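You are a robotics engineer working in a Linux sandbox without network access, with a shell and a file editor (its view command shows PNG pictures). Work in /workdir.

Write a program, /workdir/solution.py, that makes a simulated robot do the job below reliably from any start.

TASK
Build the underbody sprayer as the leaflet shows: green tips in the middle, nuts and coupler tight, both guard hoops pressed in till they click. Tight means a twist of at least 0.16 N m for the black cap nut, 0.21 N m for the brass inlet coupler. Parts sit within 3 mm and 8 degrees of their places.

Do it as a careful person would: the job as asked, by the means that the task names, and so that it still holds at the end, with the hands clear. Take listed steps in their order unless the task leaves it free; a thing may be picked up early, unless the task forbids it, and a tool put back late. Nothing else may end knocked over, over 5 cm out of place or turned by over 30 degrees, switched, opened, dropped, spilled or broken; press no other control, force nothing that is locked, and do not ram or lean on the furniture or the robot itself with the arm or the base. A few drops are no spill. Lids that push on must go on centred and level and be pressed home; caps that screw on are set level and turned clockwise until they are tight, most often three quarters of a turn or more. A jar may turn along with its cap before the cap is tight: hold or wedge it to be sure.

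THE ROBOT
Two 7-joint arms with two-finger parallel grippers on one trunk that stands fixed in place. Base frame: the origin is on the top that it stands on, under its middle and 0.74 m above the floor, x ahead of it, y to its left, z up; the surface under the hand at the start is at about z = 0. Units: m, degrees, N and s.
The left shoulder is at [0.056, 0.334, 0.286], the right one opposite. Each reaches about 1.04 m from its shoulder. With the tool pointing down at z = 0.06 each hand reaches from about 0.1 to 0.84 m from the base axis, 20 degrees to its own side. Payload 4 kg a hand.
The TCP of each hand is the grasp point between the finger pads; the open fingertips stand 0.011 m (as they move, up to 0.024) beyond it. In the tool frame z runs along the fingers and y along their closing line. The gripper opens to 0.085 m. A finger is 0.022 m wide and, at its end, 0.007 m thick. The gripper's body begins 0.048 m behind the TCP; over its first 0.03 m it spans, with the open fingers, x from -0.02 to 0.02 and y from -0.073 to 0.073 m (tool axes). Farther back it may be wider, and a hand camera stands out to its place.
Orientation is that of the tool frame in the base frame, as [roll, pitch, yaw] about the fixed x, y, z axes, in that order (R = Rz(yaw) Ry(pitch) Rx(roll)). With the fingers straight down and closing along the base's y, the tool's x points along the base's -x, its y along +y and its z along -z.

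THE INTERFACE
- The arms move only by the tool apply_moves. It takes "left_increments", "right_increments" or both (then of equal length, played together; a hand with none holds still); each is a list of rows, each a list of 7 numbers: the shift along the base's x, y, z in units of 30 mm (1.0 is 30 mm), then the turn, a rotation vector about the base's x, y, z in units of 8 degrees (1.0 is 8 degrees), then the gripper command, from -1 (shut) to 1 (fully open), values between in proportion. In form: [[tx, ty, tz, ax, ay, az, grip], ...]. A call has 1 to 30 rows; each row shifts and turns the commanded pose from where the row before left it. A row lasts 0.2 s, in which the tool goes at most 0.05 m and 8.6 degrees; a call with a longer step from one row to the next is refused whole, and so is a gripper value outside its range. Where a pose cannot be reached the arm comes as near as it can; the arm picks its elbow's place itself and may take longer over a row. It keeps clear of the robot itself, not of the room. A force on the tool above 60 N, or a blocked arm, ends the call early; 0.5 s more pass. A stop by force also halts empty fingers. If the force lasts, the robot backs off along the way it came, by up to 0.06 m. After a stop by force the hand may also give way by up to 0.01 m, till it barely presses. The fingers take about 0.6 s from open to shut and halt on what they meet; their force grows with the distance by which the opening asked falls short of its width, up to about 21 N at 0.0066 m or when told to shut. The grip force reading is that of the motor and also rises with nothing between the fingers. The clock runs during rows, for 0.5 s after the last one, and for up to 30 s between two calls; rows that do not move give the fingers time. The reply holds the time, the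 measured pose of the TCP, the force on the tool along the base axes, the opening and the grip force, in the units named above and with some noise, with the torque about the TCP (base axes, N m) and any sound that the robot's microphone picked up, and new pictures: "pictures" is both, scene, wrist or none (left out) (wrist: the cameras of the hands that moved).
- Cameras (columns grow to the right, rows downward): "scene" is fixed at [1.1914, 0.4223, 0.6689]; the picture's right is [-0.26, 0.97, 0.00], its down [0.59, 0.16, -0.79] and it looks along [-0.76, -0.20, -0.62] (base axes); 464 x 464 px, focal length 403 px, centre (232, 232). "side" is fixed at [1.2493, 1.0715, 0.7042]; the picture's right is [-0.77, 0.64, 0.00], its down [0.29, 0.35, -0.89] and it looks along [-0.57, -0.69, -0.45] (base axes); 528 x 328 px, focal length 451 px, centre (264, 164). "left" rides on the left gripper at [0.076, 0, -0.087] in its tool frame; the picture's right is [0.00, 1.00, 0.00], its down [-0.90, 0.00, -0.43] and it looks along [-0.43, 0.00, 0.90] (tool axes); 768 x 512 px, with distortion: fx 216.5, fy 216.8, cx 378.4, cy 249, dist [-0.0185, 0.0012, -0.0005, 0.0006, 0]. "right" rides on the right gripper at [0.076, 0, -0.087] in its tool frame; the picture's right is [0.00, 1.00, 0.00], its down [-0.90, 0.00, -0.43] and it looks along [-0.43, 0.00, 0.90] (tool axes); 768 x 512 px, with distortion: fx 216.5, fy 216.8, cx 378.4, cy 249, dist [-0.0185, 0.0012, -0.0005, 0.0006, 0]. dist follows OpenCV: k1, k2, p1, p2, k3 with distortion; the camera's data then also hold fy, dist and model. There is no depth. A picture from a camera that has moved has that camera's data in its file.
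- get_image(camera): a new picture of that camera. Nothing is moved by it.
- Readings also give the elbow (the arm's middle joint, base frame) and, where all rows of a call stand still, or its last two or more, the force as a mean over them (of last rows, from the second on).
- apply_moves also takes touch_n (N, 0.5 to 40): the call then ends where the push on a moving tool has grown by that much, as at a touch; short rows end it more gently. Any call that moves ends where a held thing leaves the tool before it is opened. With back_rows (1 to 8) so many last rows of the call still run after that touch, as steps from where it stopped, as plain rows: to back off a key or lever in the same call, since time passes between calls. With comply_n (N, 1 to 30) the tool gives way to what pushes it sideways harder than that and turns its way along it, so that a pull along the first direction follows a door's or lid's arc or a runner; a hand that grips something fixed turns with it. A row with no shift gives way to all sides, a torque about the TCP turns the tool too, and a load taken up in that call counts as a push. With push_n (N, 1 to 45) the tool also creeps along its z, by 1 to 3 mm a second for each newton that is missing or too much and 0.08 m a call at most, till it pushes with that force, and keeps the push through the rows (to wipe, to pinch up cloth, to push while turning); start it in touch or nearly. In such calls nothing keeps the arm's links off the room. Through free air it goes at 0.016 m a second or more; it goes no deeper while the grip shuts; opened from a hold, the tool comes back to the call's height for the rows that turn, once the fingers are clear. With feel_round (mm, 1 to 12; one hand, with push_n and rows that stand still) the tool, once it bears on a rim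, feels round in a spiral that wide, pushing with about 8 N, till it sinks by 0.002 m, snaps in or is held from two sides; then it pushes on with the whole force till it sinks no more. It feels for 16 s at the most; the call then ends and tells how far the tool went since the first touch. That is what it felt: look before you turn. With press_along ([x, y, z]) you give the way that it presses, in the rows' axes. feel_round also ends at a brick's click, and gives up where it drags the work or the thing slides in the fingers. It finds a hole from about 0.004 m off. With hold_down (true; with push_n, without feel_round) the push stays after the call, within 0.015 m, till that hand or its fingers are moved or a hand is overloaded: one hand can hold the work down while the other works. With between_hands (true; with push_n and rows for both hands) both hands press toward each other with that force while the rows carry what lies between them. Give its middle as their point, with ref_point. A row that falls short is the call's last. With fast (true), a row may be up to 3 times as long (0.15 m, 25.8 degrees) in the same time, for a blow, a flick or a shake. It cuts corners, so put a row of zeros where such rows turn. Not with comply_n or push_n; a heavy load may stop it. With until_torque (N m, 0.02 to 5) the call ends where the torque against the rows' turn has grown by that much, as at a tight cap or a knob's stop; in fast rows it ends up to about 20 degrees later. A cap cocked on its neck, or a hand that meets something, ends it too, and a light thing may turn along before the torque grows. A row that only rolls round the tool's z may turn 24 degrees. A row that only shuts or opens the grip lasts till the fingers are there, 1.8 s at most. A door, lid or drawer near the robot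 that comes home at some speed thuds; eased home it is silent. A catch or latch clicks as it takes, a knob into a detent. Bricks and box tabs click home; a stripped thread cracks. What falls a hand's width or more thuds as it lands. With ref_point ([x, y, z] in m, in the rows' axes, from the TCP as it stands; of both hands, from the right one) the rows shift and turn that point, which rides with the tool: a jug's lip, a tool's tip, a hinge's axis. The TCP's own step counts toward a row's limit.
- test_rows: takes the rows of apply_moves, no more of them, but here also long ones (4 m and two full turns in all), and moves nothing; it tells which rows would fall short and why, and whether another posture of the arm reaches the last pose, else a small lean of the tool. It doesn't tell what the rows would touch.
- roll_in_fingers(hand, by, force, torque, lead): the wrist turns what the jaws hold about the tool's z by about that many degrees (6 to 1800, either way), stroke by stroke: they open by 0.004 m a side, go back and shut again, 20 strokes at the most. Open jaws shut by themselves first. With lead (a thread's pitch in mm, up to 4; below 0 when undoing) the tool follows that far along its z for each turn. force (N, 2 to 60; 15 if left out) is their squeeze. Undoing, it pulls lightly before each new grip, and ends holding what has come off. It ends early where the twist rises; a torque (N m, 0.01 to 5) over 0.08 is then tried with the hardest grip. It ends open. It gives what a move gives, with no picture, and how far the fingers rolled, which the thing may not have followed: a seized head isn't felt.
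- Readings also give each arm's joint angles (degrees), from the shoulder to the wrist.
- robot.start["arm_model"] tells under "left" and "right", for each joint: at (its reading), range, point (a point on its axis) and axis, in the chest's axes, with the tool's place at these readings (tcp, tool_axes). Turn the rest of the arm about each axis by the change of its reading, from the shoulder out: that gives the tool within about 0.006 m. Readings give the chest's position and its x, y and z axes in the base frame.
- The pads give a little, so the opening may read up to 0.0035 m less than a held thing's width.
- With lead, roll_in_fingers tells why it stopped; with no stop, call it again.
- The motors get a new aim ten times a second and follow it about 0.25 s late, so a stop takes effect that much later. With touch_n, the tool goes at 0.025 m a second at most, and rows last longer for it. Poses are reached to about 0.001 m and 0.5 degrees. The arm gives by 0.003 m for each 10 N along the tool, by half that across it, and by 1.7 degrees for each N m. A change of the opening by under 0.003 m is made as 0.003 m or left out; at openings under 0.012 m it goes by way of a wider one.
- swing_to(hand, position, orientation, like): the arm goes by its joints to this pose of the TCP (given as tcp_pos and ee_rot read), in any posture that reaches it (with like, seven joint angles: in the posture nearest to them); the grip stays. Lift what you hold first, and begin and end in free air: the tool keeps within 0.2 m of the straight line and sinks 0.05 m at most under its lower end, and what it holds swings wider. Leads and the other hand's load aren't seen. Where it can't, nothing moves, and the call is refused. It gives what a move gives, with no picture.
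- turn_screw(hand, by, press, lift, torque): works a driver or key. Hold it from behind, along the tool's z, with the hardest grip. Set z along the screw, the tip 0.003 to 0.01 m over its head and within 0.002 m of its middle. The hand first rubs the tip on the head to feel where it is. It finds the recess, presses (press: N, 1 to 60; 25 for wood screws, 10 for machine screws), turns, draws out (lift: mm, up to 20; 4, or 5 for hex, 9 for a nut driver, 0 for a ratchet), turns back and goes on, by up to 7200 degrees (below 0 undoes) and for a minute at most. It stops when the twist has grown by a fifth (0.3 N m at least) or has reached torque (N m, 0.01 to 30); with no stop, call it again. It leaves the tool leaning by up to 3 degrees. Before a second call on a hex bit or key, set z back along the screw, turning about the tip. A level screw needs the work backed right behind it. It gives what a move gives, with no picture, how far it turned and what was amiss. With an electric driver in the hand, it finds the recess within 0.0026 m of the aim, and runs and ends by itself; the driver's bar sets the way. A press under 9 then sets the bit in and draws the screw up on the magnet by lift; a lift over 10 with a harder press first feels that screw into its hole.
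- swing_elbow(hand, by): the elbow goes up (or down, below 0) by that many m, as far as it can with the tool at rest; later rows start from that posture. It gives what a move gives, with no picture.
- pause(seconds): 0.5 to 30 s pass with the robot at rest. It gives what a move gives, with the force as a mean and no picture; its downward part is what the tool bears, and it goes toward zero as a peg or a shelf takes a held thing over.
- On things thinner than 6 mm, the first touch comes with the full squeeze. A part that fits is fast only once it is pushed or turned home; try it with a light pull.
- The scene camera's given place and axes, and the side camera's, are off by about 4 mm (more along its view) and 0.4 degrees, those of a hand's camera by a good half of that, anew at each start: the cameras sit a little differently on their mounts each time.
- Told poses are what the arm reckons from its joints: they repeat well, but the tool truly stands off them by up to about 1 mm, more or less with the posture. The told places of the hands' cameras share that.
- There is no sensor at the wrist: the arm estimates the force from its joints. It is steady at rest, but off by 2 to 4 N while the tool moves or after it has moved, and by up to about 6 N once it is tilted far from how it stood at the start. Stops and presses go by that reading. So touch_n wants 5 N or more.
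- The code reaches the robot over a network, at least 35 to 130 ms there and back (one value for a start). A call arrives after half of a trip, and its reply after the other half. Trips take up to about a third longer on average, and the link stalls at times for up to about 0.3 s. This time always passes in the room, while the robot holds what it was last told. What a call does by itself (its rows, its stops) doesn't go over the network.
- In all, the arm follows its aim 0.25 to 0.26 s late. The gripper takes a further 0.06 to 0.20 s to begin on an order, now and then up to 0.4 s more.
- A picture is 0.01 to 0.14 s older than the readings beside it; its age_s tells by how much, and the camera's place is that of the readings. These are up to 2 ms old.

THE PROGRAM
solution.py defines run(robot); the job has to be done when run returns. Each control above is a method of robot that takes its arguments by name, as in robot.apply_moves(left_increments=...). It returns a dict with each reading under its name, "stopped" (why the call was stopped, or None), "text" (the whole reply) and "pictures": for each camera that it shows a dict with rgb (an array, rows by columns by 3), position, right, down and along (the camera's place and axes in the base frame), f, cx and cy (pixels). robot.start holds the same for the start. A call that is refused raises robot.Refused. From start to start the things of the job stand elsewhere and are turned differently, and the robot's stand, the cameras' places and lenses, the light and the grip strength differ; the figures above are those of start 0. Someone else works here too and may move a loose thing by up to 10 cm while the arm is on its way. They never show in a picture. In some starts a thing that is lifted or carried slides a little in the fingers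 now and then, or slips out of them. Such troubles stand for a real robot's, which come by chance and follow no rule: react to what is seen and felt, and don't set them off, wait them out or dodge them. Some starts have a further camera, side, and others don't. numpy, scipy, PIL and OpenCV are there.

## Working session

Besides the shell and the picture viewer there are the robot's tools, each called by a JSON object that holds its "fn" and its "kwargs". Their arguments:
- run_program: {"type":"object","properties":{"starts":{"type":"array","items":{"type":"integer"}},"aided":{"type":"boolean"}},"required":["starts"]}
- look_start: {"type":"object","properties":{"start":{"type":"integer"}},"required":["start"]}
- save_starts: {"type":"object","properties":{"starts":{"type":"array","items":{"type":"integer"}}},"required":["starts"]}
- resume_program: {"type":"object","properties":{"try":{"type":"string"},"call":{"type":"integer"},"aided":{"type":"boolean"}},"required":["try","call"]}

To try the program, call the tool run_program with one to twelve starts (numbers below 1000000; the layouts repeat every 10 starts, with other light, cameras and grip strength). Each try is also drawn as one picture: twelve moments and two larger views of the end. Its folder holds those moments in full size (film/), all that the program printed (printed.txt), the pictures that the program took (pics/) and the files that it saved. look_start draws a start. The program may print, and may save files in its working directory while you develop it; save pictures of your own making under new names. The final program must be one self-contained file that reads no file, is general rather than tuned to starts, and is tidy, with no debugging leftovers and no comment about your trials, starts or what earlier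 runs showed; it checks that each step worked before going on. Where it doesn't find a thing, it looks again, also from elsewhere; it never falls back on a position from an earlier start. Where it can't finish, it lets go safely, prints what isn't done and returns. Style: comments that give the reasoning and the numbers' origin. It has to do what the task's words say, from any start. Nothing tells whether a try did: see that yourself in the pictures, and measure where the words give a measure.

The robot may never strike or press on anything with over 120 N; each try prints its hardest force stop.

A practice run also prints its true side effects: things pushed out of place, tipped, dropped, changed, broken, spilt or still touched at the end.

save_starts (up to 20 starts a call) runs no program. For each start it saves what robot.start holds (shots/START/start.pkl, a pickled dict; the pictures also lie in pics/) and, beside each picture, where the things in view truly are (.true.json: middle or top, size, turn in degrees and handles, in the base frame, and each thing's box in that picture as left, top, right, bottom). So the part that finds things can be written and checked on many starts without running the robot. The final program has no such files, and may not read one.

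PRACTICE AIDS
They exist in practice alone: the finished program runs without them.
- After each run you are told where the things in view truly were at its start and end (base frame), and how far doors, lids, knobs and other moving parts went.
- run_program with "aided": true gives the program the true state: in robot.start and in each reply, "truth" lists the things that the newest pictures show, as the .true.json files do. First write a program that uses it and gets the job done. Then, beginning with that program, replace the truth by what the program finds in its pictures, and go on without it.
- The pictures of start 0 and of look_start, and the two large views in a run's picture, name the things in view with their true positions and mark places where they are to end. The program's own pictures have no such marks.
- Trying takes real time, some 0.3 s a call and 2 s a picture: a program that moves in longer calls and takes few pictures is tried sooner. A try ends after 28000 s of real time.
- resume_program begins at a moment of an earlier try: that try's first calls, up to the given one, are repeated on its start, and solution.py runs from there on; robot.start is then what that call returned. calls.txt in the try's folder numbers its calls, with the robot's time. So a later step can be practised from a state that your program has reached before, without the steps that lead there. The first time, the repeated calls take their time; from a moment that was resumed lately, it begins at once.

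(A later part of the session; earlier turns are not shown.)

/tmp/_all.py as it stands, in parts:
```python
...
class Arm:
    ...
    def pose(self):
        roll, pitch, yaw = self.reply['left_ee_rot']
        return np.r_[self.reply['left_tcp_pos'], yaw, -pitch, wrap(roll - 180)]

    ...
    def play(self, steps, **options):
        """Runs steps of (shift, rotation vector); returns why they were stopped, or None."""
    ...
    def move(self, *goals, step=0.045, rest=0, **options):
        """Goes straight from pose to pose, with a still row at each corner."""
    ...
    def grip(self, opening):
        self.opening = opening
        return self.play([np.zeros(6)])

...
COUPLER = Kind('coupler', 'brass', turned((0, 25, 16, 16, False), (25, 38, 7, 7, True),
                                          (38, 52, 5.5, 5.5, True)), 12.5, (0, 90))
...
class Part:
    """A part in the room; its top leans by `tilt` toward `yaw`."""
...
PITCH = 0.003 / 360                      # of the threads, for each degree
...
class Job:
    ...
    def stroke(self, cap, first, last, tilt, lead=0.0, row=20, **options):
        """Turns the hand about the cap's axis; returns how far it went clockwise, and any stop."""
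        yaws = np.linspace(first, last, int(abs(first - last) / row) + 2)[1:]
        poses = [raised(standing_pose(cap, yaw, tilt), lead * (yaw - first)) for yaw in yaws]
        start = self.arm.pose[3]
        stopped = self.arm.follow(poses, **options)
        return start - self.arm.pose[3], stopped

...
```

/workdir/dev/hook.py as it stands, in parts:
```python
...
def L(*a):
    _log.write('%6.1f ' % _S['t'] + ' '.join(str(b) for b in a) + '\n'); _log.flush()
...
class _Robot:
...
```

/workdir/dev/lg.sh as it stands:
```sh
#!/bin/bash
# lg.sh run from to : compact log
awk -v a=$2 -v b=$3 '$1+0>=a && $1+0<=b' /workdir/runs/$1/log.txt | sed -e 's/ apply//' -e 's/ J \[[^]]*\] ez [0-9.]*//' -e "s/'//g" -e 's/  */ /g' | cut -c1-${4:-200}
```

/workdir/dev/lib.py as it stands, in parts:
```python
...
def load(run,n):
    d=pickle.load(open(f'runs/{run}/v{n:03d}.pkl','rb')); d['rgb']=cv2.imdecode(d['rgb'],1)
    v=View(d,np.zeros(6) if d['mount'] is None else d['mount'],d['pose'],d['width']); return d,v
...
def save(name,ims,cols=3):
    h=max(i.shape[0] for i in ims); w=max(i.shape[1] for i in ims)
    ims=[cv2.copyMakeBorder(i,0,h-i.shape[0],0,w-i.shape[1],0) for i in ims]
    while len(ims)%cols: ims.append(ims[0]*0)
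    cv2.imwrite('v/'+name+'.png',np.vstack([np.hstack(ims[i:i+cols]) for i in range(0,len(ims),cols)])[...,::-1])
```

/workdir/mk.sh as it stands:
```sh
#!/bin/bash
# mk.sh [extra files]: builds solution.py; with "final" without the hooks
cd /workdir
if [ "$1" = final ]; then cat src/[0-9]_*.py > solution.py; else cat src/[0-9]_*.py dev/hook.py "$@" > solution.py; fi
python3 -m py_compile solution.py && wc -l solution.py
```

```bash
cd /workdir && dev/lg.sh 010_start0 260 600 170 | grep -v "^ *[0-9.]* #[0-9]* 1 p.* w 4[01]\.[0-9] $" | grep -v "INHAND"
```

```text
 260.8 #175 7 p [513.8 140.0 122.3 -64.2 -21.4 -0.2] F [-0.1, -1.5, 1.8] Mz 0.05 w 43.2 
 260.8 VIEW 23
 260.8 REPLAN brass coupler [559.0 48.3 16.8] yaw -64 tilt 88 score 0.84 pose [562.5 41.2 30.6 -64.3 -30.0 0.0] open 42.0 cost 2.7 -> brass coupler [448.0 56.0 12.5] yaw 
 263.1 #177 4 p [562.6 41.5 76.0 -64.8 -29.8 0.0] F [0.0, 0.0, 1.7] Mz 0.08 w 43.2 
 263.1 VIEW 24
 263.1 identify brass coupler [558.8 48.5 15.4] yaw -64 tilt 91 score 0.91
 263.1 REPLAN brass coupler [558.8 48.5 15.4] yaw -64 tilt 91 score 0.84 pose [558.8 48.5 31.3 -63.8 -0.0 0.0] open 42.0 cost 9.4 -> brass coupler [472.0 104.0 15.9] yaw 
 265.7 #179 4 p [559.2 47.9 76.2 -63.7 -0.3 0.0] F [1.2, 0.7, 0.3] Mz -0.07 w 43.2 
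 266.5 #180 1 p [559.1 49.2 75.9 -63.6 0.2 -0.1] F [-0.4, -1.0, 0.6] Mz 0.04 w 43.2 
 267.3 #181 1 p [558.5 48.0 77.0 -63.6 0.2 -0.1] F [0.3, 1.1, 0.5] Mz -0.01 w 43.2 
 268.0 #182 1 p [559.2 49.1 76.0 -64.1 -0.3 0.0] F [-0.2, 1.5, 1.3] Mz 0.06 w 43.2 
 268.8 #183 1 p [558.4 48.1 76.0 -63.6 0.3 0.4] F [-0.5, 1.6, 0.6] Mz 0.05 w 43.2 
 271.6 #184 11 {touch_n: 8} p [558.2 48.0 31.5 -63.6 0.2 -0.1] F [-1.1, -0.4, 0.2] Mz -0.02 w 43.2 
 273.1 #185 1 p [558.4 48.3 31.9 -63.6 -0.2 0.0] F [-0.5, -1.0, 1.4] Mz -0.01 w 31.9 
 275.2 #186 8 p [558.9 48.7 76.7 -63.6 -0.3 0.0] F [-1.4, 0.2, -0.8] Mz -0.04 w 31.9 
 275.2 SETDOWN brass coupler [472.0 104.0 15.9] yaw -119 tilt 90 score 0.00
 277.4 #187 8 p [472.3 104.4 78.0 -119.4 1.3 -0.4] F [0.0, 0.4, 1.0] Mz 0.01 w 31.9 
 279.6 #188 8 {touch_n: 8} p [472.2 103.8 39.5 -119.3 0.9 -0.1] F [-1.2, -0.7, 1.7] Mz 0.0 w 31.9 
 282.2 #189 10 {touch_n: 5} p [472.2 105.2 32.2 -119.8 1.2 0.3] F [-0.4, -0.2, 4.0] Mz 0.16 w 31.9 
 285.2 #191 5 p [472.0 105.1 75.9 -119.8 1.2 0.4] F [-0.9, 0.9, -0.4] Mz -0.11 w 40.1 
 285.2 TAKE brass coupler [472.0 104.0 15.9] yaw -119 tilt 90 score 0.00 pose [466.2 93.7 26.5 60.6 48.0 0.0] open 42.0 cost 2.7 -> brass coupler [448.0 80.0 12.5] yaw 14
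 292.5 #192 30 p [452.0 70.8 98.8 61.0 20.9 -0.1] F [0.4, 0.0, 1.0] Mz 0.04 w 43.2 
 293.5 #193 2 p [452.4 71.0 67.5 60.9 20.9 -0.2] F [1.3, -1.8, 2.3] Mz 0.13 w 43.2 
 293.5 VIEW 25
 293.5 REPLAN brass coupler [472.0 104.0 15.9] yaw -119 tilt 90 score 0.00 pose [466.2 93.7 26.5 60.6 48.0 0.0] open 42.0 cost 2.7 -> brass coupler [448.0 80.0 12.5] yaw 
 295.8 #195 5 p [466.0 93.4 71.3 60.4 47.9 0.4] F [0.7, -1.9, 1.1] Mz 0.17 w 43.2 
 295.8 VIEW 26
 295.8 identify brass coupler [474.4 103.3 14.8] yaw -119 tilt 91 score 0.81
 295.8 REPLAN brass coupler [474.4 103.3 14.8] yaw -119 tilt 91 score 0.00 pose [468.7 93.0 25.5 61.0 48.0 0.0] open 42.0 cost 2.9 -> brass coupler [424.0 56.0 12.5] yaw 
 297.6 #197 1 p [468.3 93.1 71.0 60.8 48.2 -0.2] F [-0.2, -1.1, 1.6] Mz 0.02 w 43.2 
 298.4 #198 1 p [468.5 93.1 69.9 61.3 48.2 -0.2] F [0.0, -1.6, 1.2] Mz 0.08 w 43.2 
 301.2 #199 11 {touch_n: 8} p [468.9 92.7 26.1 60.9 47.9 0.4] F [0.4, -1.1, 2.3] Mz 0.12 w 43.2 
 302.3 #200 1 p [468.8 92.8 25.9 60.9 47.9 0.4] F [0.7, -1.4, 2.6] Mz 0.14 w 31.7 
 304.5 #201 8 p [468.7 92.8 70.5 61.0 47.9 0.3] F [0.5, -0.9, 0.1] Mz -0.03 w 31.7 
 304.5 SETDOWN brass coupler [424.0 56.0 12.5] yaw 142 tilt 0 score 0.00
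 308.9 #202 18 p [433.2 49.6 68.8 -37.7 -43.0 -0.1] F [0.5, -0.1, 2.4] Mz 0.15 w 31.7 
 311.1 #203 8 {touch_n: 8} p [432.5 48.1 31.8 -37.7 -42.5 0.1] F [-0.5, -1.6, 1.4] Mz 0.04 w 31.7 
 313.8 #204 10 {touch_n: 5} p [433.1 49.0 25.1 -37.7 -43.1 -0.1] F [0.0, -2.0, 2.3] Mz 0.04 w 31.7 STOP stopped in row 10 (left hand): the force on the tool changed by as
 316.4 #206 5 p [432.8 49.3 70.1 -37.7 -43.0 -0.1] F [-0.3, -1.2, 1.1] Mz -0.07 w 40.3 
 316.4 TAKE brass coupler [424.0 56.0 12.5] yaw 142 tilt 0 score 0.00 pose [424.0 56.0 31.9 -40.0 0.0 0.0] open 42.0 cost 0.0 for (0, 46)
 318.6 #207 7 p [365.5 105.5 105.8 -39.6 0.1 -0.1] F [0.2, 0.6, 0.5] Mz 0.05 w 43.2 
 318.6 VIEW 27
 318.6 REPLAN brass coupler [425.6 54.6 12.5] yaw 142 tilt 0 score 0.00 pose [425.6 54.6 31.9 -40.0 0.0 0.0] open 42.0 cost 0.0
 320.1 #209 3 p [425.7 53.7 76.5 -40.1 -0.0 -0.2] F [-0.3, 0.8, 2.2] Mz 0.03 w 43.2 
 320.1 VIEW 28
 320.1 identify brass coupler [425.3 54.9 12.5] yaw 142 tilt 0 score 0.78
 321.4 #211 1 p [425.2 54.9 77.7 -40.1 0.1 -0.2] F [0.0, 0.7, 1.9] Mz -0.01 w 43.2 
 322.2 #212 1 p [426.4 55.0 76.5 -40.1 -0.1 0.5] F [0.3, 1.2, 2.8] Mz -0.03 w 43.2 
 323.0 #213 1 p [425.2 54.7 76.3 -40.1 0.1 -0.2] F [-1.5, 0.8, 1.5] Mz 0.01 w 43.2 
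 323.9 #214 1 p [425.6 54.1 77.5 -39.7 -0.2 0.1] F [0.5, 1.6, 3.5] Mz 0.0 w 43.2 
 324.7 #215 1 p [425.7 54.0 76.4 -40.3 -0.2 0.0] F [0.2, 1.0, 2.9] Mz -0.14 w 43.2 
 327.5 #216 11 {touch_n: 8} p [424.9 55.7 32.6 -39.8 0.2 -0.3] F [-0.1, -0.2, 1.5] Mz 0.08 w 43.2 
 328.6 #217 1 p [425.5 56.2 32.2 -39.8 0.2 -0.3] F [1.0, 1.3, 2.4] Mz 0.0 w 31.7 
 330.8 #218 8 p [426.0 55.6 77.9 -39.8 0.2 -0.3] F [0.1, 1.3, 0.9] Mz 0.08 w 31.7 
 330.8 PUT brass coupler (0, 46)
 334.2 #219 14 p [343.4 102.5 159.1 52.0 0.2 0.2] F [-0.6, 1.8, 0.0] Mz -0.07 w 31.7 
 334.2 VIEW 29
 334.2 SEEN red strainer [390.1 164.5 83.0] yaw 179 tilt 0 score 0.79
 334.2 LOCATE brass coupler [390.1 164.5 81.0] yaw 179 tilt 0 score 0.00 off bar model 0.2 1.7 0.0
 336.1 #221 2 p [389.3 163.1 143.6 52.4 0.2 0.2] F [-1.3, 1.5, 0.6] Mz 0.05 w 31.7 
 337.3 #222 3 p [389.1 163.5 121.3 52.4 0.2 0.2] F [0.5, 1.1, -1.0] Mz 0.06 w 31.7 
 338.2 #223 1 p [389.6 163.8 123.0 52.4 0.3 -0.5] F [-0.1, 0.9, 0.2] Mz -0.02 w 31.7 
 339.2 #224 1 p [389.8 163.6 122.5 51.9 0.1 0.2] F [-0.1, 1.5, -0.2] Mz 0.02 w 31.7 
 339.9 #225 1 p [389.0 163.6 123.4 52.4 0.2 0.2] F [0.1, 1.5, -0.3] Mz 0.05 w 31.7 
 340.8 #226 1 p [389.5 163.9 122.7 52.4 0.2 -0.3] F [1.2, 1.7, 2.1] Mz 0.1 w 31.7 
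 345.2 #227 20 {touch_n: 6} p [389.3 163.9 103.3 52.4 0.1 -0.1] F [0.6, 0.7, 3.2] Mz 0.04 w 31.7 STOP stopped in row 19 (left hand): the force on the tool changed by as m
 345.2 INSERTED base z 71.1
 348.8 #228 15 {push_n: 5} p [389.4 164.7 102.8 -60.4 0.5 0.2] F [-1.3, 2.6, 4.2] Mz 0.14 w 31.7 
 349.8 #229 2 {fast: True, until_torque: 0.25} p [389.7 164.7 102.6 -82.9 -0.0 0.0] F [-1.9, 1.2, 4.5] Mz 0.11 w 31.7 
 354.1 #231 7 {fast: True} p [391.5 165.1 100.8 52.5 0.5 -0.2] F [-0.4, 0.9, 1.2] Mz 0.15 w 41.3 
 358.2 #236 1 p [389.5 164.5 102.5 52.3 0.3 -0.1] F [-0.3, -0.9, 1.4] Mz 0.08 w 31.7 
 360.3 #237 7 {fast: True, until_torque: 0.25} p [389.9 164.3 101.9 -82.8 0.2 0.1] F [-1.7, -1.9, 2.7] Mz -0.01 w 31.7 
 363.6 #239 7 {fast: True} p [389.4 163.9 101.8 52.7 -0.0 -0.4] F [0.0, 0.5, 0.9] Mz 0.02 w 41.3 
 367.0 #243 1 p [389.9 164.7 101.1 52.5 -0.0 0.4] F [0.4, 1.8, 1.4] Mz 0.03 w 31.7 
 369.2 #244 7 {fast: True, until_torque: 0.25} p [389.9 164.3 100.5 -82.8 0.1 0.0] F [-2.3, 0.7, 3.5] Mz -0.01 w 31.7 
 372.4 #246 7 {fast: True} p [390.2 163.7 101.4 52.8 0.1 -0.2] F [0.9, -1.1, 1.3] Mz 0.01 w 41.3 
 376.7 #251 1 p [389.6 164.2 99.4 51.9 0.4 0.3] F [-0.4, 1.2, 1.3] Mz 0.02 w 31.7 
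 378.8 #252 7 {fast: True, until_torque: 0.25} p [390.8 164.7 99.1 -82.9 0.2 0.0] F [-3.1, 0.2, 1.5] Mz 0.03 w 31.2 
 382.9 #254 7 {fast: True} p [389.7 164.5 100.3 53.5 -0.1 -0.5] F [-0.5, -0.2, 0.5] Mz 0.01 w 40.8 
 385.4 #257 1 p [390.3 164.1 101.1 51.9 0.2 0.0] F [0.3, 0.0, 2.6] Mz 0.07 w 31.9 
 387.5 #258 7 {fast: True, until_torque: 0.25} p [390.5 164.8 100.3 -82.4 0.4 0.5] F [0.2, 1.2, 6.0] Mz 0.16 w 31.9 
 390.6 #260 7 {fast: True} p [390.3 163.7 100.7 52.4 -0.1 0.0] F [-0.3, 1.4, 1.9] Mz -0.03 w 41.3 
 392.5 #262 1 p [390.2 164.4 100.4 52.2 0.3 0.4] F [-0.7, 0.1, 1.6] Mz -0.01 w 31.7 
 394.6 #263 7 {fast: True, until_torque: 0.25} p [389.1 165.5 99.7 -82.7 0.2 0.3] F [-0.4, 1.8, 3.6] Mz 0.07 w 31.7 
 397.9 #265 7 {fast: True} p [390.8 164.3 100.7 52.6 -0.0 0.1] F [-1.0, -0.6, 1.3] Mz 0.01 w 40.8 
 402.0 #270 1 p [389.7 165.5 100.6 52.3 0.5 -0.1] F [-1.0, 1.7, 1.7] Mz 0.0 w 31.9 
 404.2 #271 7 {fast: True, until_torque: 0.25} p [389.5 163.5 99.9 -82.9 -0.2 0.2] F [-0.9, 2.6, 2.7] Mz -0.01 w 31.9 
 405.5 #272 4 p [389.6 163.5 99.8 -86.0 -0.1 -0.1] F [-3.2, 1.8, 4.2] Mz -0.05 w 31.9 
 406.9 #273 4 p [389.5 163.5 99.8 -88.9 -0.1 -0.1] F [-2.5, 1.0, 4.0] Mz -0.1 w 31.9 
 408.3 #274 4 p [389.5 163.5 99.8 -91.8 -0.1 -0.1] F [-2.4, 2.7, 3.0] Mz 0.09 w 31.9 
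 408.3 TIGHTEN -0.07 zero 0.05
 411.6 #276 8 {fast: True} p [389.7 163.7 101.1 52.6 0.2 0.1] F [0.0, 0.0, 1.0] Mz -0.04 w 41.5 
 415.6 #281 1 p [389.3 164.4 100.1 52.2 -0.0 0.0] F [-2.1, 2.9, 2.4] Mz -0.01 w 31.7 
 417.8 #282 7 {fast: True, until_torque: 0.25} p [390.3 163.9 99.4 -83.0 0.4 0.0] F [-3.8, -0.7, 1.5] Mz 0.05 w 31.2 
 419.2 #283 4 p [390.8 164.0 99.4 -86.1 0.5 0.0] F [-2.6, 1.5, 2.1] Mz -0.13 w 31.2 
 420.5 #284 4 p [390.7 164.0 99.4 -88.6 0.5 0.0] F [-0.9, 1.1, 1.7] Mz 0.15 w 31.2 
 421.9 #285 4 p [390.7 164.1 99.4 -91.5 0.5 0.0] F [0.0, 1.3, 1.4] Mz 0.09 w 31.2 
 423.3 #286 4 p [390.6 164.2 99.4 -94.3 0.5 0.0] F [-0.3, 1.5, 1.6] Mz 0.23 w 31.7 
 424.7 #287 4 p [390.6 164.1 99.4 -97.4 0.5 0.0] F [-0.3, -0.5, 1.8] Mz 0.14 w 31.7 
 426.0 #288 4 p [390.6 164.1 99.4 -100.3 0.5 0.1] F [-0.4, 0.0, 1.2] Mz 0.17 w 31.7 
 427.4 #289 4 p [390.5 164.0 99.4 -103.3 0.5 0.1] F [-1.2, -0.4, 1.5] Mz 0.16 w 31.7 
 428.9 #290 4 p [390.7 164.5 99.4 -106.3 0.5 0.0] F [0.8, 1.3, 2.0] Mz 0.21 w 31.7 
 428.9 TIGHTEN 0.15 zero 0.03
 432.5 #292 8 {fast: True} p [390.5 163.6 101.0 52.6 -0.1 -0.4] F [1.0, 2.5, 0.8] Mz 0.03 w 41.3 
 436.7 #297 1 p [389.7 163.9 100.1 52.5 0.4 0.4] F [-1.6, 1.7, 2.0] Mz -0.01 w 31.7 
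 437.7 #298 7 {fast: True, until_torque: 0.25} p [389.4 164.7 99.5 42.7 0.2 -0.2] F [-2.1, 1.3, 2.7] Mz -0.02 w 31.7 STOP stopped in row 2 (left hand): the torque grew by
 439.8 #299 4 p [389.5 164.7 99.6 39.7 0.2 -0.1] F [-0.9, 2.6, 1.9] Mz 0.1 w 31.9 
 441.2 #300 4 p [388.9 164.3 99.5 36.9 0.3 0.0] F [-0.9, 3.8, 1.7] Mz 0.11 w 31.9 
 442.6 #301 4 p [388.3 163.9 99.4 34.0 0.3 0.1] F [-2.6, 2.3, 1.0] Mz 0.22 w 31.9 
 443.9 #302 4 p [388.7 164.3 99.6 30.7 -0.0 0.1] F [-3.4, 2.6, 0.6] Mz 0.02 w 31.7 
 445.3 #303 4 p [388.7 164.2 99.8 27.8 -0.0 0.3] F [-3.6, 2.7, 0.9] Mz 0.1 w 31.7 
 446.7 #304 4 p [388.5 164.3 99.9 24.7 -0.0 0.1] F [-3.5, 5.1, 1.6] Mz 0.21 w 31.7 
 448.1 #305 4 p [388.6 164.3 100.0 21.8 -0.1 0.2] F [-3.1, 3.9, 2.3] Mz 0.15 w 31.7 
 449.5 #306 4 p [388.7 164.5 100.1 19.0 0.1 0.1] F [-2.0, 3.9, 0.7] Mz 0.09 w 31.7 
 449.5 TIGHTEN 0.14 zero 0.01
 452.1 #307 6 {fast: True, until_torque: 0.25} p [390.6 163.2 101.4 -72.3 0.5 0.0] F [-1.3, 0.4, 2.4] Mz 0.06 w 31.2 STOP stopped in row 6 (left hand): the torque grew by
 454.2 #308 4 p [390.5 163.2 101.4 -75.1 0.5 0.0] F [-2.0, -0.7, 3.3] Mz 0.37 w 31.7 
 455.6 #309 4 p [390.5 163.0 101.3 -77.7 0.5 0.0] F [-1.4, 0.0, 3.9] Mz 0.27 w 31.7 
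 456.9 #310 4 p [390.5 162.9 101.1 -80.8 0.5 0.0] F [-1.5, 1.1, 4.8] Mz 0.19 w 31.9 
 458.3 #311 4 p [390.4 163.0 101.0 -83.9 0.5 0.0] F [1.2, 0.4, 1.4] Mz 0.15 w 31.9 
 459.7 #312 4 p [390.4 163.2 101.0 -86.9 0.5 0.0] F [0.1, 0.6, 1.7] Mz 0.12 w 31.9 
 461.1 #313 4 p [390.3 162.7 101.1 -90.1 0.5 0.1] F [0.3, -0.8, 1.7] Mz 0.1 w 31.9 
 462.4 #314 4 p [390.3 163.3 101.0 -93.3 0.6 -0.1] F [-3.0, -1.7, 2.4] Mz -0.01 w 31.7 
 463.8 #315 4 p [390.4 163.7 101.1 -96.2 0.6 -0.1] F [1.0, 1.3, 1.3] Mz 0.15 w 31.7 
 463.8 TIGHTEN 0.27 zero 0.01
 466.4 #317 5 p [390.7 163.1 146.0 -96.3 0.6 0.0] F [-0.1, 0.2, 0.9] Mz -0.01 w 40.1 
 466.4 DONE brass coupler (0, 46)
 467.9 #318 5 p [390.5 163.7 206.0 -96.2 0.6 0.0] F [-2.0, 0.8, 0.7] Mz -0.03 w 40.1 
 469.4 #319 4 p [366.7 234.6 202.2 -75.0 -0.3 0.0] F [1.0, 0.8, 0.8] Mz 0.07 w 40.1 
 469.4 VIEW 30
 474.1 #321 20 p [367.6 223.5 202.2 65.0 0.1 0.1] F [0.9, 0.4, 2.3] Mz 0.03 w 40.1 
 474.1 VIEW 31
 476.8 #323 10 p [370.1 228.7 197.6 -0.2 4.9 0.0] F [-0.9, 0.2, 0.3] Mz -0.02 w 40.1 
 476.8 VIEW 32
 476.8 edges 260 [ 0.3921 0.2092 178.2686] share 0.55
 480.4 #325 12 p [173.7 299.1 232.4 -74.9 -6.8 0.1] F [0.2, -0.7, 1.1] Mz 0.07 w 40.1 
 480.4 VIEW 33
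 482.8 #327 8 p [90.3 211.9 232.4 -89.7 -7.2 -0.2] F [-0.1, 0.1, 1.9] Mz 0.09 w 40.1 
 482.8 VIEW 34
 485.2 #329 9 p [108.3 237.8 253.2 -30.4 -6.7 0.0] F [-0.1, -0.8, 1.2] Mz 0.03 w 40.1 
 485.2 VIEW 35
 485.2 SURVEY bar [ 0.3921 0.2092 178.2686] tray [0.7202 0.1689 0.0321] leaflet [ 0.358 -0.07 -178. ] mount [ 1.7368 -0.9935 -2.4184 -6.1804 -0.857 -1.1053]
 485.2 orange hoop [87.0 172.1 70.0] yaw 6 tilt 0 score 0.61
 485.2 TAKE orange hoop [87.0 172.1 70.0] yaw 6 tilt 0 score 0.61 pose [87.6 166.4 108.3 -84.2 -14.0 0.0] open 20.0 cost 0.9 for (-178, 0)
 490.9 #331 9 p [80.4 241.9 193.9 -84.1 -14.2 0.1] F [1.4, 0.0, 1.2] Mz 0.09 w 40.1 
 490.9 VIEW 36
 490.9 PRINT Trying again: a orange hoop is not where it was.
 492.7 #333 5 p [80.4 241.8 254.8 -83.9 -14.0 0.1] F [1.0, 0.8, 1.4] Mz 0.04 w 40.1 
 495.2 #334 9 p [392.7 185.3 202.0 -75.1 -0.2 0.0] F [-0.2, 1.2, 1.2] Mz 0.06 w 40.1 
 495.2 VIEW 37
 499.9 #336 20 p [390.9 173.6 204.8 65.2 -0.0 0.0] F [-0.9, 0.2, 1.4] Mz -0.06 w 40.1 
 499.9 VIEW 38
 502.6 #338 10 p [396.3 179.6 196.3 -0.2 5.0 -0.1] F [-0.8, 1.9, 1.2] Mz 0.04 w 40.1 
 502.6 VIEW 39
 502.6 edges 260 [ 0.392 0.2092 178.2151] share 0.53
 506.1 #340 12 p [179.4 257.5 232.4 -75.0 -6.7 0.0] F [1.0, 0.1, 2.2] Mz 0.0 w 40.1 
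 506.1 VIEW 40
 507.6 #342 4 p [101.8 170.6 232.9 -89.9 -7.4 0.1] F [1.1, -0.3, 1.8] Mz 0.01 w 40.1 
 507.6 VIEW 41
 510.1 #344 9 p [78.8 198.4 233.4 -30.0 -7.1 0.0] F [-0.5, 0.2, 3.3] Mz 0.03 w 40.1 
 510.1 VIEW 42
 510.1 SURVEY bar [ 0.392 0.2092 178.2151] tray [0.7202 0.1689 0.0321] leaflet [ 0.361 -0.067 -180. ] mount [ 1.7368 -0.9935 -2.4184 -6.1804 -0.857 -1.1053]
 510.1 orange hoop [86.5 172.2 70.0] yaw 5 tilt 0 score 0.67
 510.1 orange hoop [137.3 177.2 70.0] yaw 5 tilt 0 score 0.63
 510.1 TAKE orange hoop [86.5 172.2 70.0] yaw 5 tilt 0 score 0.67 pose [87.1 166.4 108.3 -84.9 -14.0 0.0] open 20.0 cost 0.9 for (-178, 0)
 513.8 #346 9 p [79.9 241.1 194.2 -85.0 -13.9 -0.1] F [0.3, -0.3, 2.9] Mz 0.11 w 40.1 
 513.8 VIEW 43
 513.8 REPLAN orange hoop [87.7 172.8 70.0] yaw 5 tilt 0 score 0.67 pose [88.2 167.0 108.3 -84.8 -14.0 0.0] open 20.0 cost 0.9
 515.1 #348 3 p [88.4 166.9 152.7 -85.0 -14.0 -0.1] F [0.6, -0.4, 1.8] Mz 0.06 w 40.1 
 515.1 VIEW 44
 515.1 identify orange hoop [87.5 173.3 70.0] yaw 5 tilt 0 score 0.78
 516.6 #350 1 p [88.2 167.2 153.8 -84.9 -13.9 -0.1] F [1.2, 0.3, 1.1] Mz 0.1 w 19.9 
 519.4 #351 11 {touch_n: 8} p [87.7 167.7 108.7 -84.9 -14.0 0.4] F [1.4, -1.0, 0.4] Mz 0.11 w 19.9 
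 520.6 #352 1 p [87.7 167.7 108.8 -84.9 -14.0 0.4] F [1.5, -1.1, 0.5] Mz 0.11 w 9.6 
 522.7 #353 8 p [88.1 166.9 153.6 -84.8 -14.0 0.4] F [0.8, -1.2, 1.0] Mz -0.1 w 9.6 
 522.7 PUT orange hoop (-178, 0)
 527.4 #354 20 p [572.4 299.4 178.3 -91.3 -13.9 0.1] F [0.2, -0.9, 2.5] Mz 0.12 w 9.6 
 527.4 VIEW 45
 527.4 edges 80 [ 0.5693 0.2031 177.2512] share 0.54
 527.4 LOCATE orange hoop [569.3 203.1 100.0] yaw 177 tilt 0 score 0.00 off bar model -0.6 -0.6 0.0
 529.6 #356 7 p [569.4 197.7 177.1 -92.8 -14.0 -0.1] F [-0.9, -0.9, 2.2] Mz -0.03 w 9.6 
 530.8 #357 3 p [568.9 198.1 155.5 -92.7 -14.0 -0.1] F [0.7, 0.1, 1.1] Mz 0.18 w 9.6 
 531.6 #358 1 p [568.7 198.2 157.5 -92.7 -14.0 -0.1] F [0.5, -0.5, 0.7] Mz 0.09 w 9.6 
 532.3 #359 1 p [568.9 198.2 156.6 -93.3 -14.0 -0.1] F [-1.0, 0.5, 2.2] Mz -0.06 w 9.6 
 536.3 #360 17 {touch_n: 6} p [568.9 198.2 136.3 -92.5 -14.4 0.3] F [-0.1, 2.2, 1.6] Mz 0.12 w 9.6 
 536.3 INSERTED base z 27.5
 540.3 #361 17 {touch_n: 22} p [572.1 198.9 129.0 -92.3 -14.0 0.8] F [-1.3, 2.8, 16.0] Mz 0.07 w 9.6 
 541.0 #362 1 p [571.7 199.0 128.9 -92.3 -13.9 1.0] F [0.4, 1.9, 13.5] Mz 0.04 w 9.6 
 545.0 #363 17 {touch_n: 30} p [571.7 199.4 120.7 -92.1 -14.0 1.1] F [-3.6, 2.8, 26.0] Mz 0.12 w 9.6 heard: snap
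 546.8 #364 1 p [570.8 200.4 120.5 -91.9 -13.8 1.3] F [0.0, -0.2, 1.5] Mz 0.03 w 18.0 
 548.4 #365 5 p [569.6 198.1 152.0 -92.6 -14.0 0.3] F [-0.7, 0.7, 1.0] Mz -0.04 w 18.0 
 548.4 PRINT Trying again: the arm did not arrive (out of reach).
 550.0 #366 5 p [569.1 197.9 211.7 -92.6 -14.0 0.2] F [0.8, -1.1, -0.9] Mz -0.03 w 18.0 
 551.6 #367 5 p [409.6 237.8 202.9 -74.9 0.2 0.0] F [0.1, 0.3, 2.8] Mz 0.05 w 18.0 
 551.6 VIEW 46
 556.3 #369 20 p [407.6 226.6 202.4 65.1 -0.3 -0.2] F [-1.0, 0.1, 1.9] Mz -0.04 w 18.0 
 556.3 VIEW 47
 559.0 #371 10 p [413.1 232.8 197.4 -0.2 5.0 0.4] F [0.0, -0.7, 0.5] Mz 0.03 w 18.0 
 559.0 VIEW 48
 559.0 edges 260 [ 0.3921 0.2092 178.2622] share 0.44
 562.3 #373 11 p [683.0 345.5 233.1 -69.4 -7.1 -0.2] F [1.0, 0.6, 0.2] Mz 0.05 w 18.0 
 562.3 VIEW 49
 563.8 #375 4 p [582.8 254.4 233.2 -69.3 -7.0 0.1] F [0.0, 0.1, 0.5] Mz -0.05 w 18.0 
 563.8 VIEW 50
 565.9 #377 7 p [590.5 287.7 232.8 -29.8 -7.1 0.1] F [-0.5, -1.7, 2.0] Mz 0.08 w 18.0 
 565.9 VIEW 51
 565.9 identify orange hoop [133.3 175.8 70.0] yaw 5 tilt 0 score 0.73
 565.9 SURVEY bar [ 0.3921 0.2092 178.2622] tray [0.7202 0.1689 0.0321] leaflet [ 0.352 -0.07 -178. ] mount [ 1.7368 -0.9935 -2.4184 -6.1804 -0.857 -1.1053]
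 565.9 orange hoop [133.3 175.8 70.0] yaw 5 tilt 0 score 0.73
 565.9 TAKE orange hoop [133.3 175.8 70.0] yaw 5 tilt 0 score 0.73 pose [133.8 170.0 108.3 -84.6 -14.0 0.0] open 20.0 cost 0.9 for (178, 0)
 569.8 #379 12 p [125.7 244.8 194.3 -84.6 -13.8 0.1] F [0.4, -0.2, 2.2] Mz 0.05 w 40.1 
 569.8 VIEW 52
 569.8 PRINT Trying again: a orange hoop is not where it was.
 571.3 #381 4 p [126.1 244.8 254.6 -84.5 -13.6 0.0] F [0.3, -1.2, 0.8] Mz 0.05 w 40.1 
 574.0 #382 7 p [359.7 210.5 202.7 -75.2 -0.1 -0.1] F [0.7, -0.9, 1.0] Mz 0.1 w 40.1 
 574.0 VIEW 53
 579.5 #384 20 p [360.4 198.8 202.7 65.1 -0.1 0.1] F [0.8, 0.3, 3.1] Mz 0.08 w 40.1 
 579.5 VIEW 54
 582.2 #386 10 p [364.6 205.0 196.5 -0.1 5.1 -0.3] F [-0.6, 0.9, 1.0] Mz 0.03 w 40.1 
 582.2 VIEW 55
 582.2 edges 260 [ 0.392 0.2091 178.2274] share 0.48
 585.8 #388 12 p [171.9 293.3 233.5 -74.9 -6.9 0.5] F [0.0, 0.1, 1.4] Mz 0.07 w 40.1 
 585.8 VIEW 56
 587.3 #390 4 p [93.7 206.2 232.3 -90.2 -7.4 -0.2] F [1.5, -0.1, 2.6] Mz -0.09 w 40.1 
 587.3 VIEW 57
 590.0 #392 10 p [91.3 220.2 232.6 -29.6 -6.6 -0.1] F [-0.3, 0.7, 2.3] Mz 0.06 w 40.1 
 590.0 VIEW 58
 590.0 identify orange hoop [599.9 205.6 70.0] yaw -4 tilt 0 score 0.47
 590.0 identify orange hoop [612.0 226.1 70.0] yaw 56 tilt 0 score 0.29
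 590.0 identify orange hoop [608.9 177.0 70.0] yaw 115 tilt 0 score 0.29
 590.0 SURVEY bar [ 0.392 0.2091 178.2274] tray [0.7202 0.1689 0.0321] leaflet [ 0.421 -0.07 -180. ] mount [ 1.7368 -0.9935 -2.4184 -6.1804 -0.857 -1.1053]
 590.0 PRINT Trying again: no part for orange hoop is in reach.
 590.0 Traceback (most recent call last):
```

```bash
cd /workdir && cat dev/xlib.py | head -70; grep -h "STOP" runs/00[78]*/log.txt | head -3 | cut -c1-600; cat > /tmp/a.py <<'EOF'
exec(open('dev/lib.py').read())
save('a',[load('010_start0',n)[0]['rgb'] for n in (33,34,35,36,44,45,49,52)],2)
EOF
python3 /tmp/a.py
```

```text
import numpy as np, pickle, time
from scipy.spatial.transform import Rotation as Rot
def Rof(e): return Rot.from_euler('xyz', e, degrees=True).as_matrix()
def Rz(d): return Rot.from_euler('z', d, degrees=True).as_matrix()
def Ry(d): return Rot.from_euler('y', d, degrees=True).as_matrix()
def Rx(d): return Rot.from_euler('x', d, degrees=True).as_matrix()
DOWN = Rof([180,0,180])
CAMP = np.array([0.076,0,-0.087])
class X:
    def __init__(s, robot):
        s.r=robot; s.last=robot.start; s.grip={'left':1.0,'right':1.0}; s.n=0
    def pos(s,h='left'): return np.array(s.last[h+'_tcp_pos'])
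    def rot(s,h='left'): return Rof(s.last[h+'_ee_rot'])
    def show(s,tag,h='left'):
        l=s.last
        print(tag,'t',l['time_s'],'p',l[h+'_tcp_pos'],'r',l[h+'_ee_rot'],'F',l[h+'_ft_force'],'M',l[h+'_moment'],'w',l[h+'_grip_width'],'gf',l[h+'_gripper_force'],'J',l[h+'_joint angles'],'STOP',l['stopped'])
        keys=set(l.keys())
        for line in l['text'].split('\n'):
            k=line.split(':')[0]
            if 'joints allow' not in line and not (k.startswith('left_') or k.startswith('right_') or k.startswith('chest') or k=='time_s'): print('     >',line[:400])
    def go(s,p=None,R=None,h='left',g=None,step=0.04,astep=8.0,hold=0,tag='go',**kw):
        if g is not None: s.grip[h]=g
        p0=s.pos(h);R0=s.rot(h)
        p=p0 if p is None else np.array(p,float); R=R0 if R is None else R
        d=p-p0; rv=Rot.from_matrix(R@R0.T).as_rotvec(degrees=True)
        n=int(max(1,np.ceil(np.linalg.norm(d)/step),np.ceil(np.linalg.norm(rv)/astep)))
        rows=[list(d/n/0.03)+list(rv/n/8)+[s.grip[h]]]*n+[[0]*6+[s.grip[h]]]*hold
        while rows:
            s.last=s.r.apply_moves(**{h+'_increments':[[float(x) for x in r] for r in rows[:30]]},**kw); rows=rows[30:]
            if s.last['stopped']: break
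        s.show(tag,h); return s.last
    def rows(s,rows,h='left',tag='rows',**kw):
        s.last=s.r.apply_moves(**{h+'_increments':[[float(x) for x in r] for r in rows]},**kw); s.grip[h]=rows[-1][6]; s.show(tag,h); return s.last
    def snap(s,name,cam='left'):
        r=s.r.get_image(camera=cam)
        d=dict(r['pictures'][cam]); d['read']={k:v for k,v in r.items() if k not in('pictures','text','truth')}; d['truth']=r.get('truth')
        pickle.dump(d,open(name+'.pkl','wb'))
        from PIL import Image
        Image.fromarray(d['rgb']).save(name+'.png')
        return d
    def cam_at(s,c,R,h='left',**kw):
        return s.go(np.array(c)-R@CAMP,R,h=h,**kw)
def fk(model,q,chest=(0,0,0.2858)):
    R=np.eye(3); t=np.zeros(3); pts=[]
    for a,p,q0,qq in zip(model['axis'],model['point'],model['at'],q):
        a=np.array(a);p=np.array(p)
        pts.append(R@p+t+chest)
        Ri=Rot.from_rotvec(a/np.linalg.norm(a)*(qq-q0),degrees=True).as_matrix()
        t=t+R@(p-Ri@p); R=R@Ri
    return R@np.array(model['tcp'])+t+chest, R@np.array(model['tool_axes']).T, np.array(pts)
def eul(R): return [float(a) for a in Rot.from_matrix(R).as_euler('xyz',degrees=True)]
def swing(x,h,q):
    p,R,_=fk(x.r.start['arm_model'][h],q)
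    x.last=x.r.swing_to(hand=h,position=[float(a) for a in p],orientation=eul(R),like=[float(a) for a in q]); x.show('swing',h)
def tool(yaw,tilt=0):
    # yaw: azimuth of tool x (camera side); tilt>0: fingers lean toward camera side
    return Rz(yaw)@Ry(-tilt)@Rx(180)
def park(x):
    p=x.pos('right'); x.go([p[0],p[1],0.42],h='right')
    swing(x,'right',[20,-5,0,95,0,90,135])
_log=open('log.txt','w')
def print(*a):
    _log.write(' '.join(str(b) for b in a)+'\n'); _log.flush()
def G(w): return w/0.085*2-1
BO=np.array([.39016,.20889,0]); BR=Rz(179.22)
def port(x,y,z=78): return BO+BR@np.array([x,y,z])/1000
roll 0.2 t 174.4 p [0.5227, 0.2186, 0.0933] r [-179.8, 0.2, -110.7] F [-0.9, 1.1, 0.9] M [-0.18, -0.1, 0.0] w 0.0475 gf 0.0 J [-0.9, 39.0, -22.5, 97.5, 19.5, 47.2, 80.3] STOP the twist at the wrist rose to the torque asked for
roll 0.2 t 186.4 p [0.5228, 0.2182, 0.0935] r [179.9, 0.3, -110.7] F [0.2, 0.8, 1.9] M [-0.14, 0.09, 0.03] w 0.0475 gf 0.0 J [-0.8, 39.2, -22.5, 97.1, 19.6, 47.7, 80.2] STOP the twist at the wrist rose to the torque asked for
roll 0.3 t 198.4 p [0.523, 0.2186, 0.0935] r [179.8, 0.4, -111.0] F [-1.0, 1.3, 1.9] M [-0.18, -0.24, 0.07] w 0.0475 gf 0.0 J [-0.9, 39.3, -22.7, 97.0, 19.8, 47.9, 80.3] STOP the twist at the wrist rose to the torque asked for
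```

View /workdir/v/a.png

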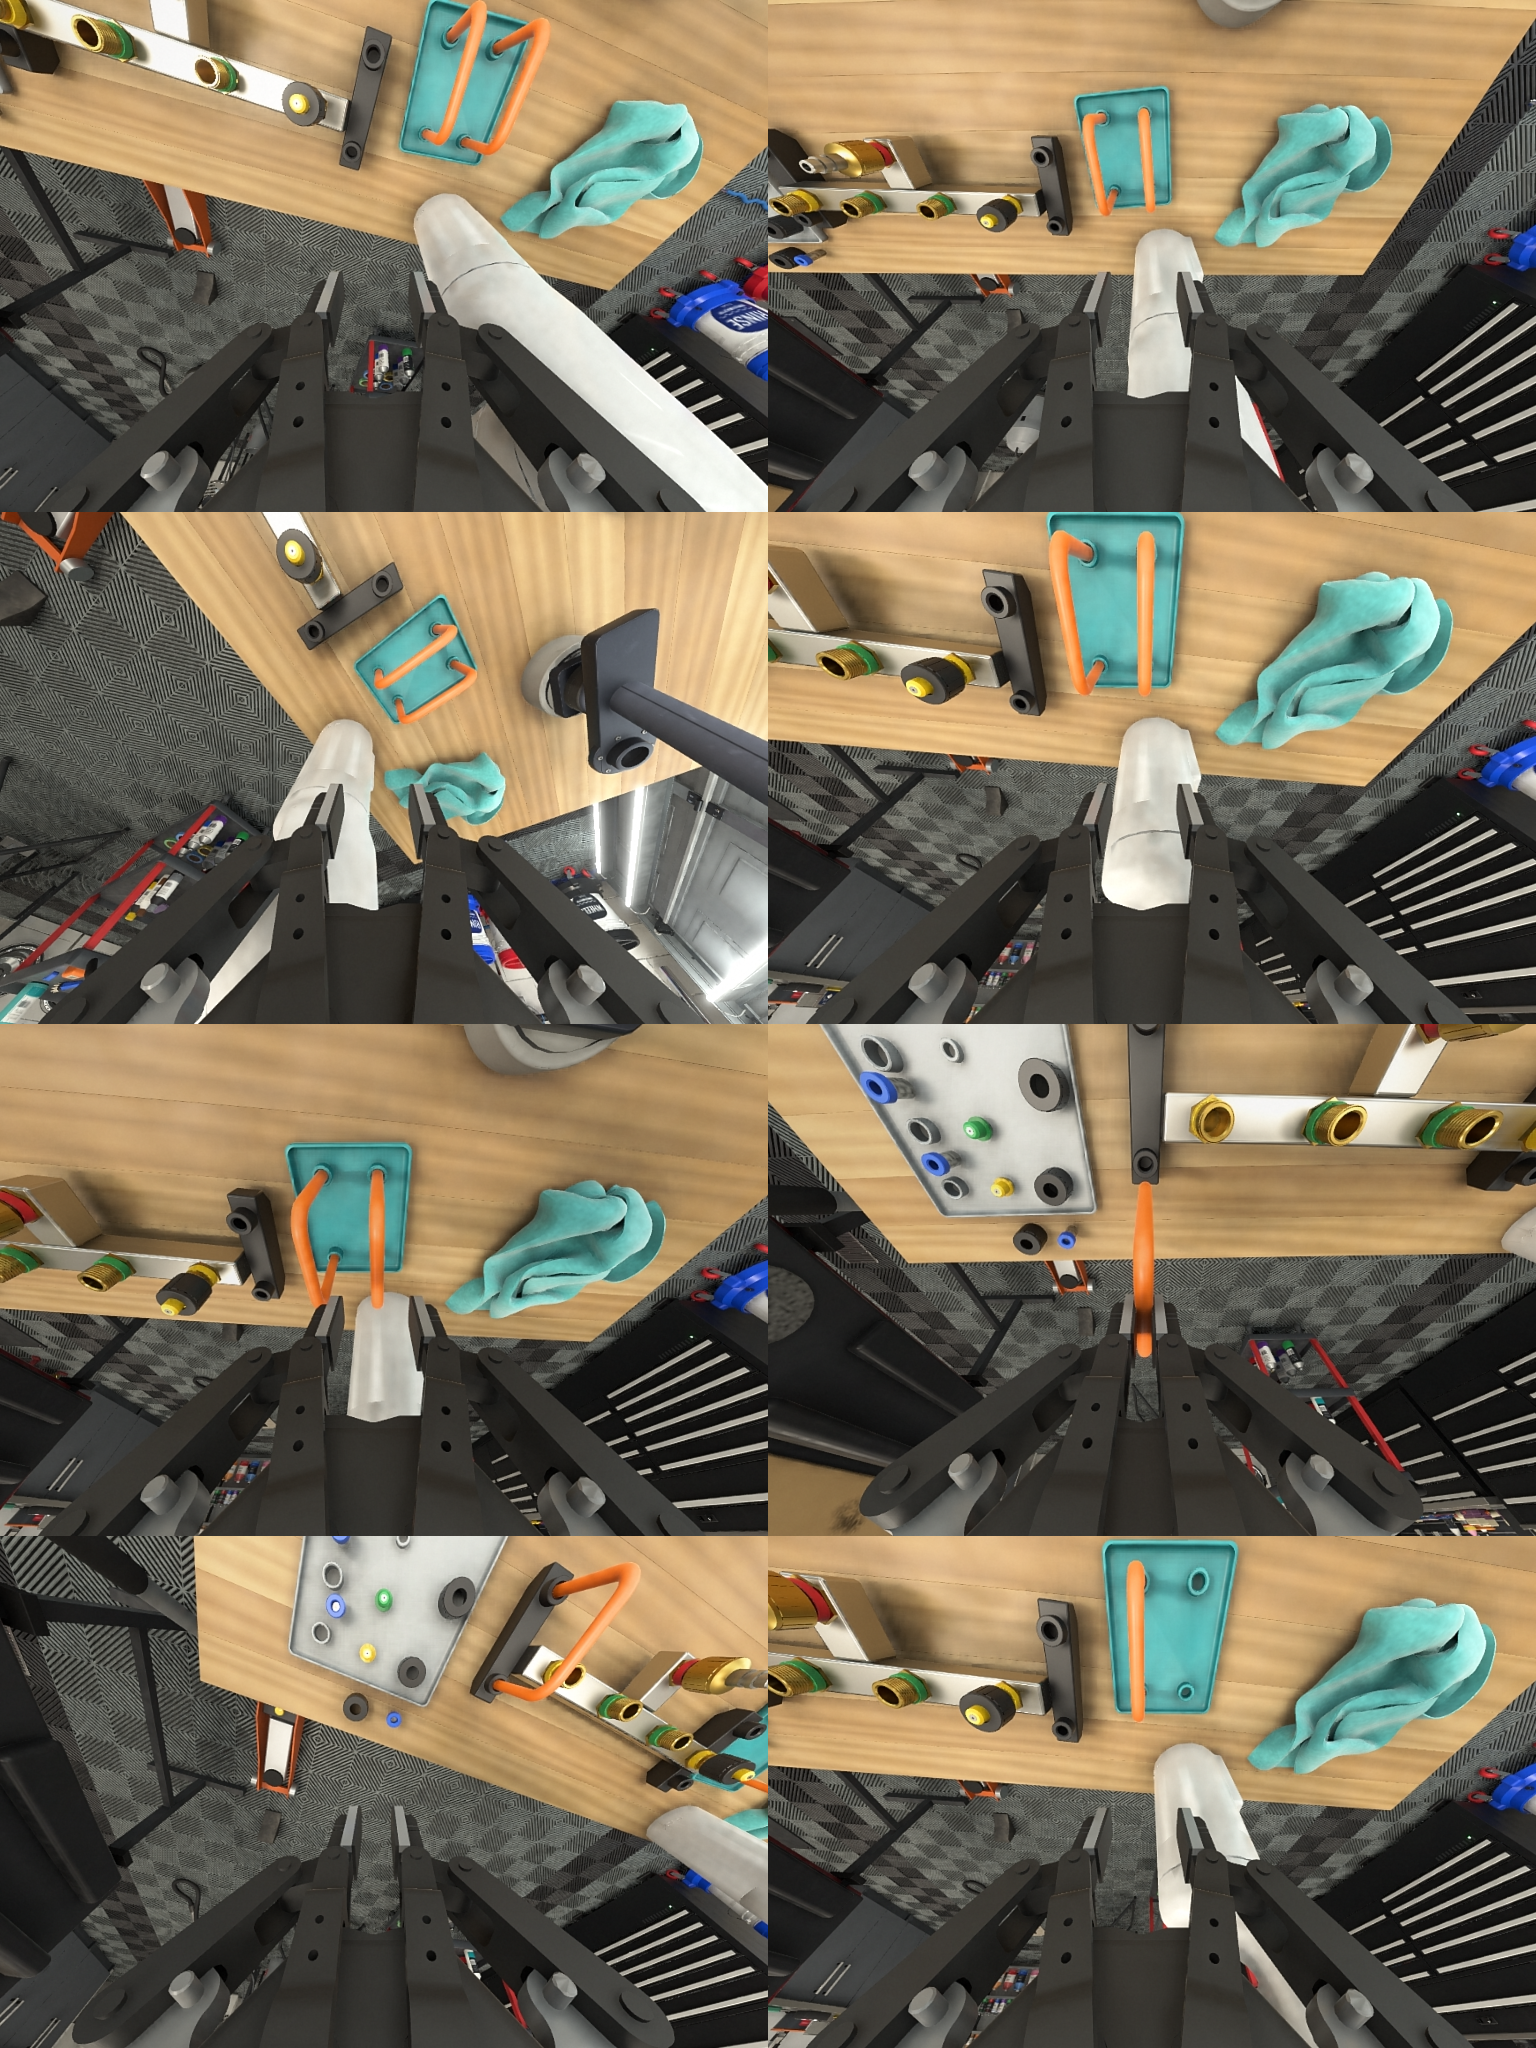

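```bash
cd /workdir && sed -n '225,228p;359,365p' runs/010_start0/calls.txt | cut -c1-300; cat > dev/x_coupler.py <<'EOF'
def run(robot):
    r=_Robot(robot); job=Job(r); arm=job.arm; arm.opening=0
    def T(tag=''):
        q=r.get_image(camera='left')
        L('TRUTH',tag,[(t['name'][:9],t['centre'],t.get('turn',t.get('turned'))) for t in q['truth'] if 'coupler' in t['name'] or 'bar' in t['name']] )
        return q
    try:
        q=T(); L([t for t in q['truth'] if 'coupler' in t['name']])
        for i in range(3):
            arm.play([[0.002,0,.003,0,0,0]]); arm.play([[-.002,0,-.003,0,0,0]])
        cap=Part(COUPLER,np.array([.3896,.1642,.0835]),179.)
        p=arm.pose.copy(); p[:2]=cap.middle[:2]; p[2]=.098
        arm.move(p,step=.0012,touch_n=6); L(arm.reply['text']); T('in')
        arm.play([[0,0,0,0,0,-7.5]]*15,push_n=5); L(arm.reply['text'][-700:]); T('pressed')
        def regrip():
            arm.grip(.041); job.stroke(cap,arm.pose[3],52,0,fast=True); arm.play([np.zeros(6)]*3); arm.grip(0)
        for i in range(10):
            regrip()
            went,st=job.stroke(cap,arm.pose[3],-83,0,PITCH,fast=True); cap.middle[2]=max(.081,cap.middle[2]-went*PITCH)
            arm.play([np.zeros(6)]*3)
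            T('stroke %d'%i)
            if i in (1,):
                regrip()
                for tq in .1,.15,.2:
                    arm.play([[0,0,0,0,0,-3]]*10,until_torque=tq)
                for k in range(8): arm.play([[0,0,0,0,0,-3]]+[np.zeros(6)]*3)
                T('free ladder')
        for rep in range(2):
            regrip()
            for k in range(12):
                arm.play([[0,0,0,0,0,-3]]+[np.zeros(6)]*3)
                if k%4==3: T('steps')
            for tq in .15,.2,.25,.3,.35:
                arm.grip(.041); arm.play([[0,0,0,0,0,7.5]]*2+[[0,0,0,0,0,-3]]); arm.grip(0)
                arm.play([[0,0,0,0,0,-2]]*10+[np.zeros(6)]*2,until_torque=tq)
            T('ladder')
        regrip()
        for tq in .21,.26,.31:
            arm.reply=r.roll_in_fingers(hand='left',by=60,force=60,torque=tq,lead=0.1); L(arm.reply['text'][-500:]); T('roll')
    except Exception:
        L(_tb.format_exc())
EOF
./mk.sh dev/x_coupler.py
```

```text
225 339.9 s apply_moves
226 340.8 s apply_moves
227 345.2 s apply_moves
228 348.8 s apply_moves
359 532.3 s apply_moves
360 536.3 s apply_moves
361 540.3 s apply_moves
362 541.0 s apply_moves
363 545.0 s apply_moves
364 546.8 s apply_moves
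365 548.4 s apply_moves
1509 solution.py
```

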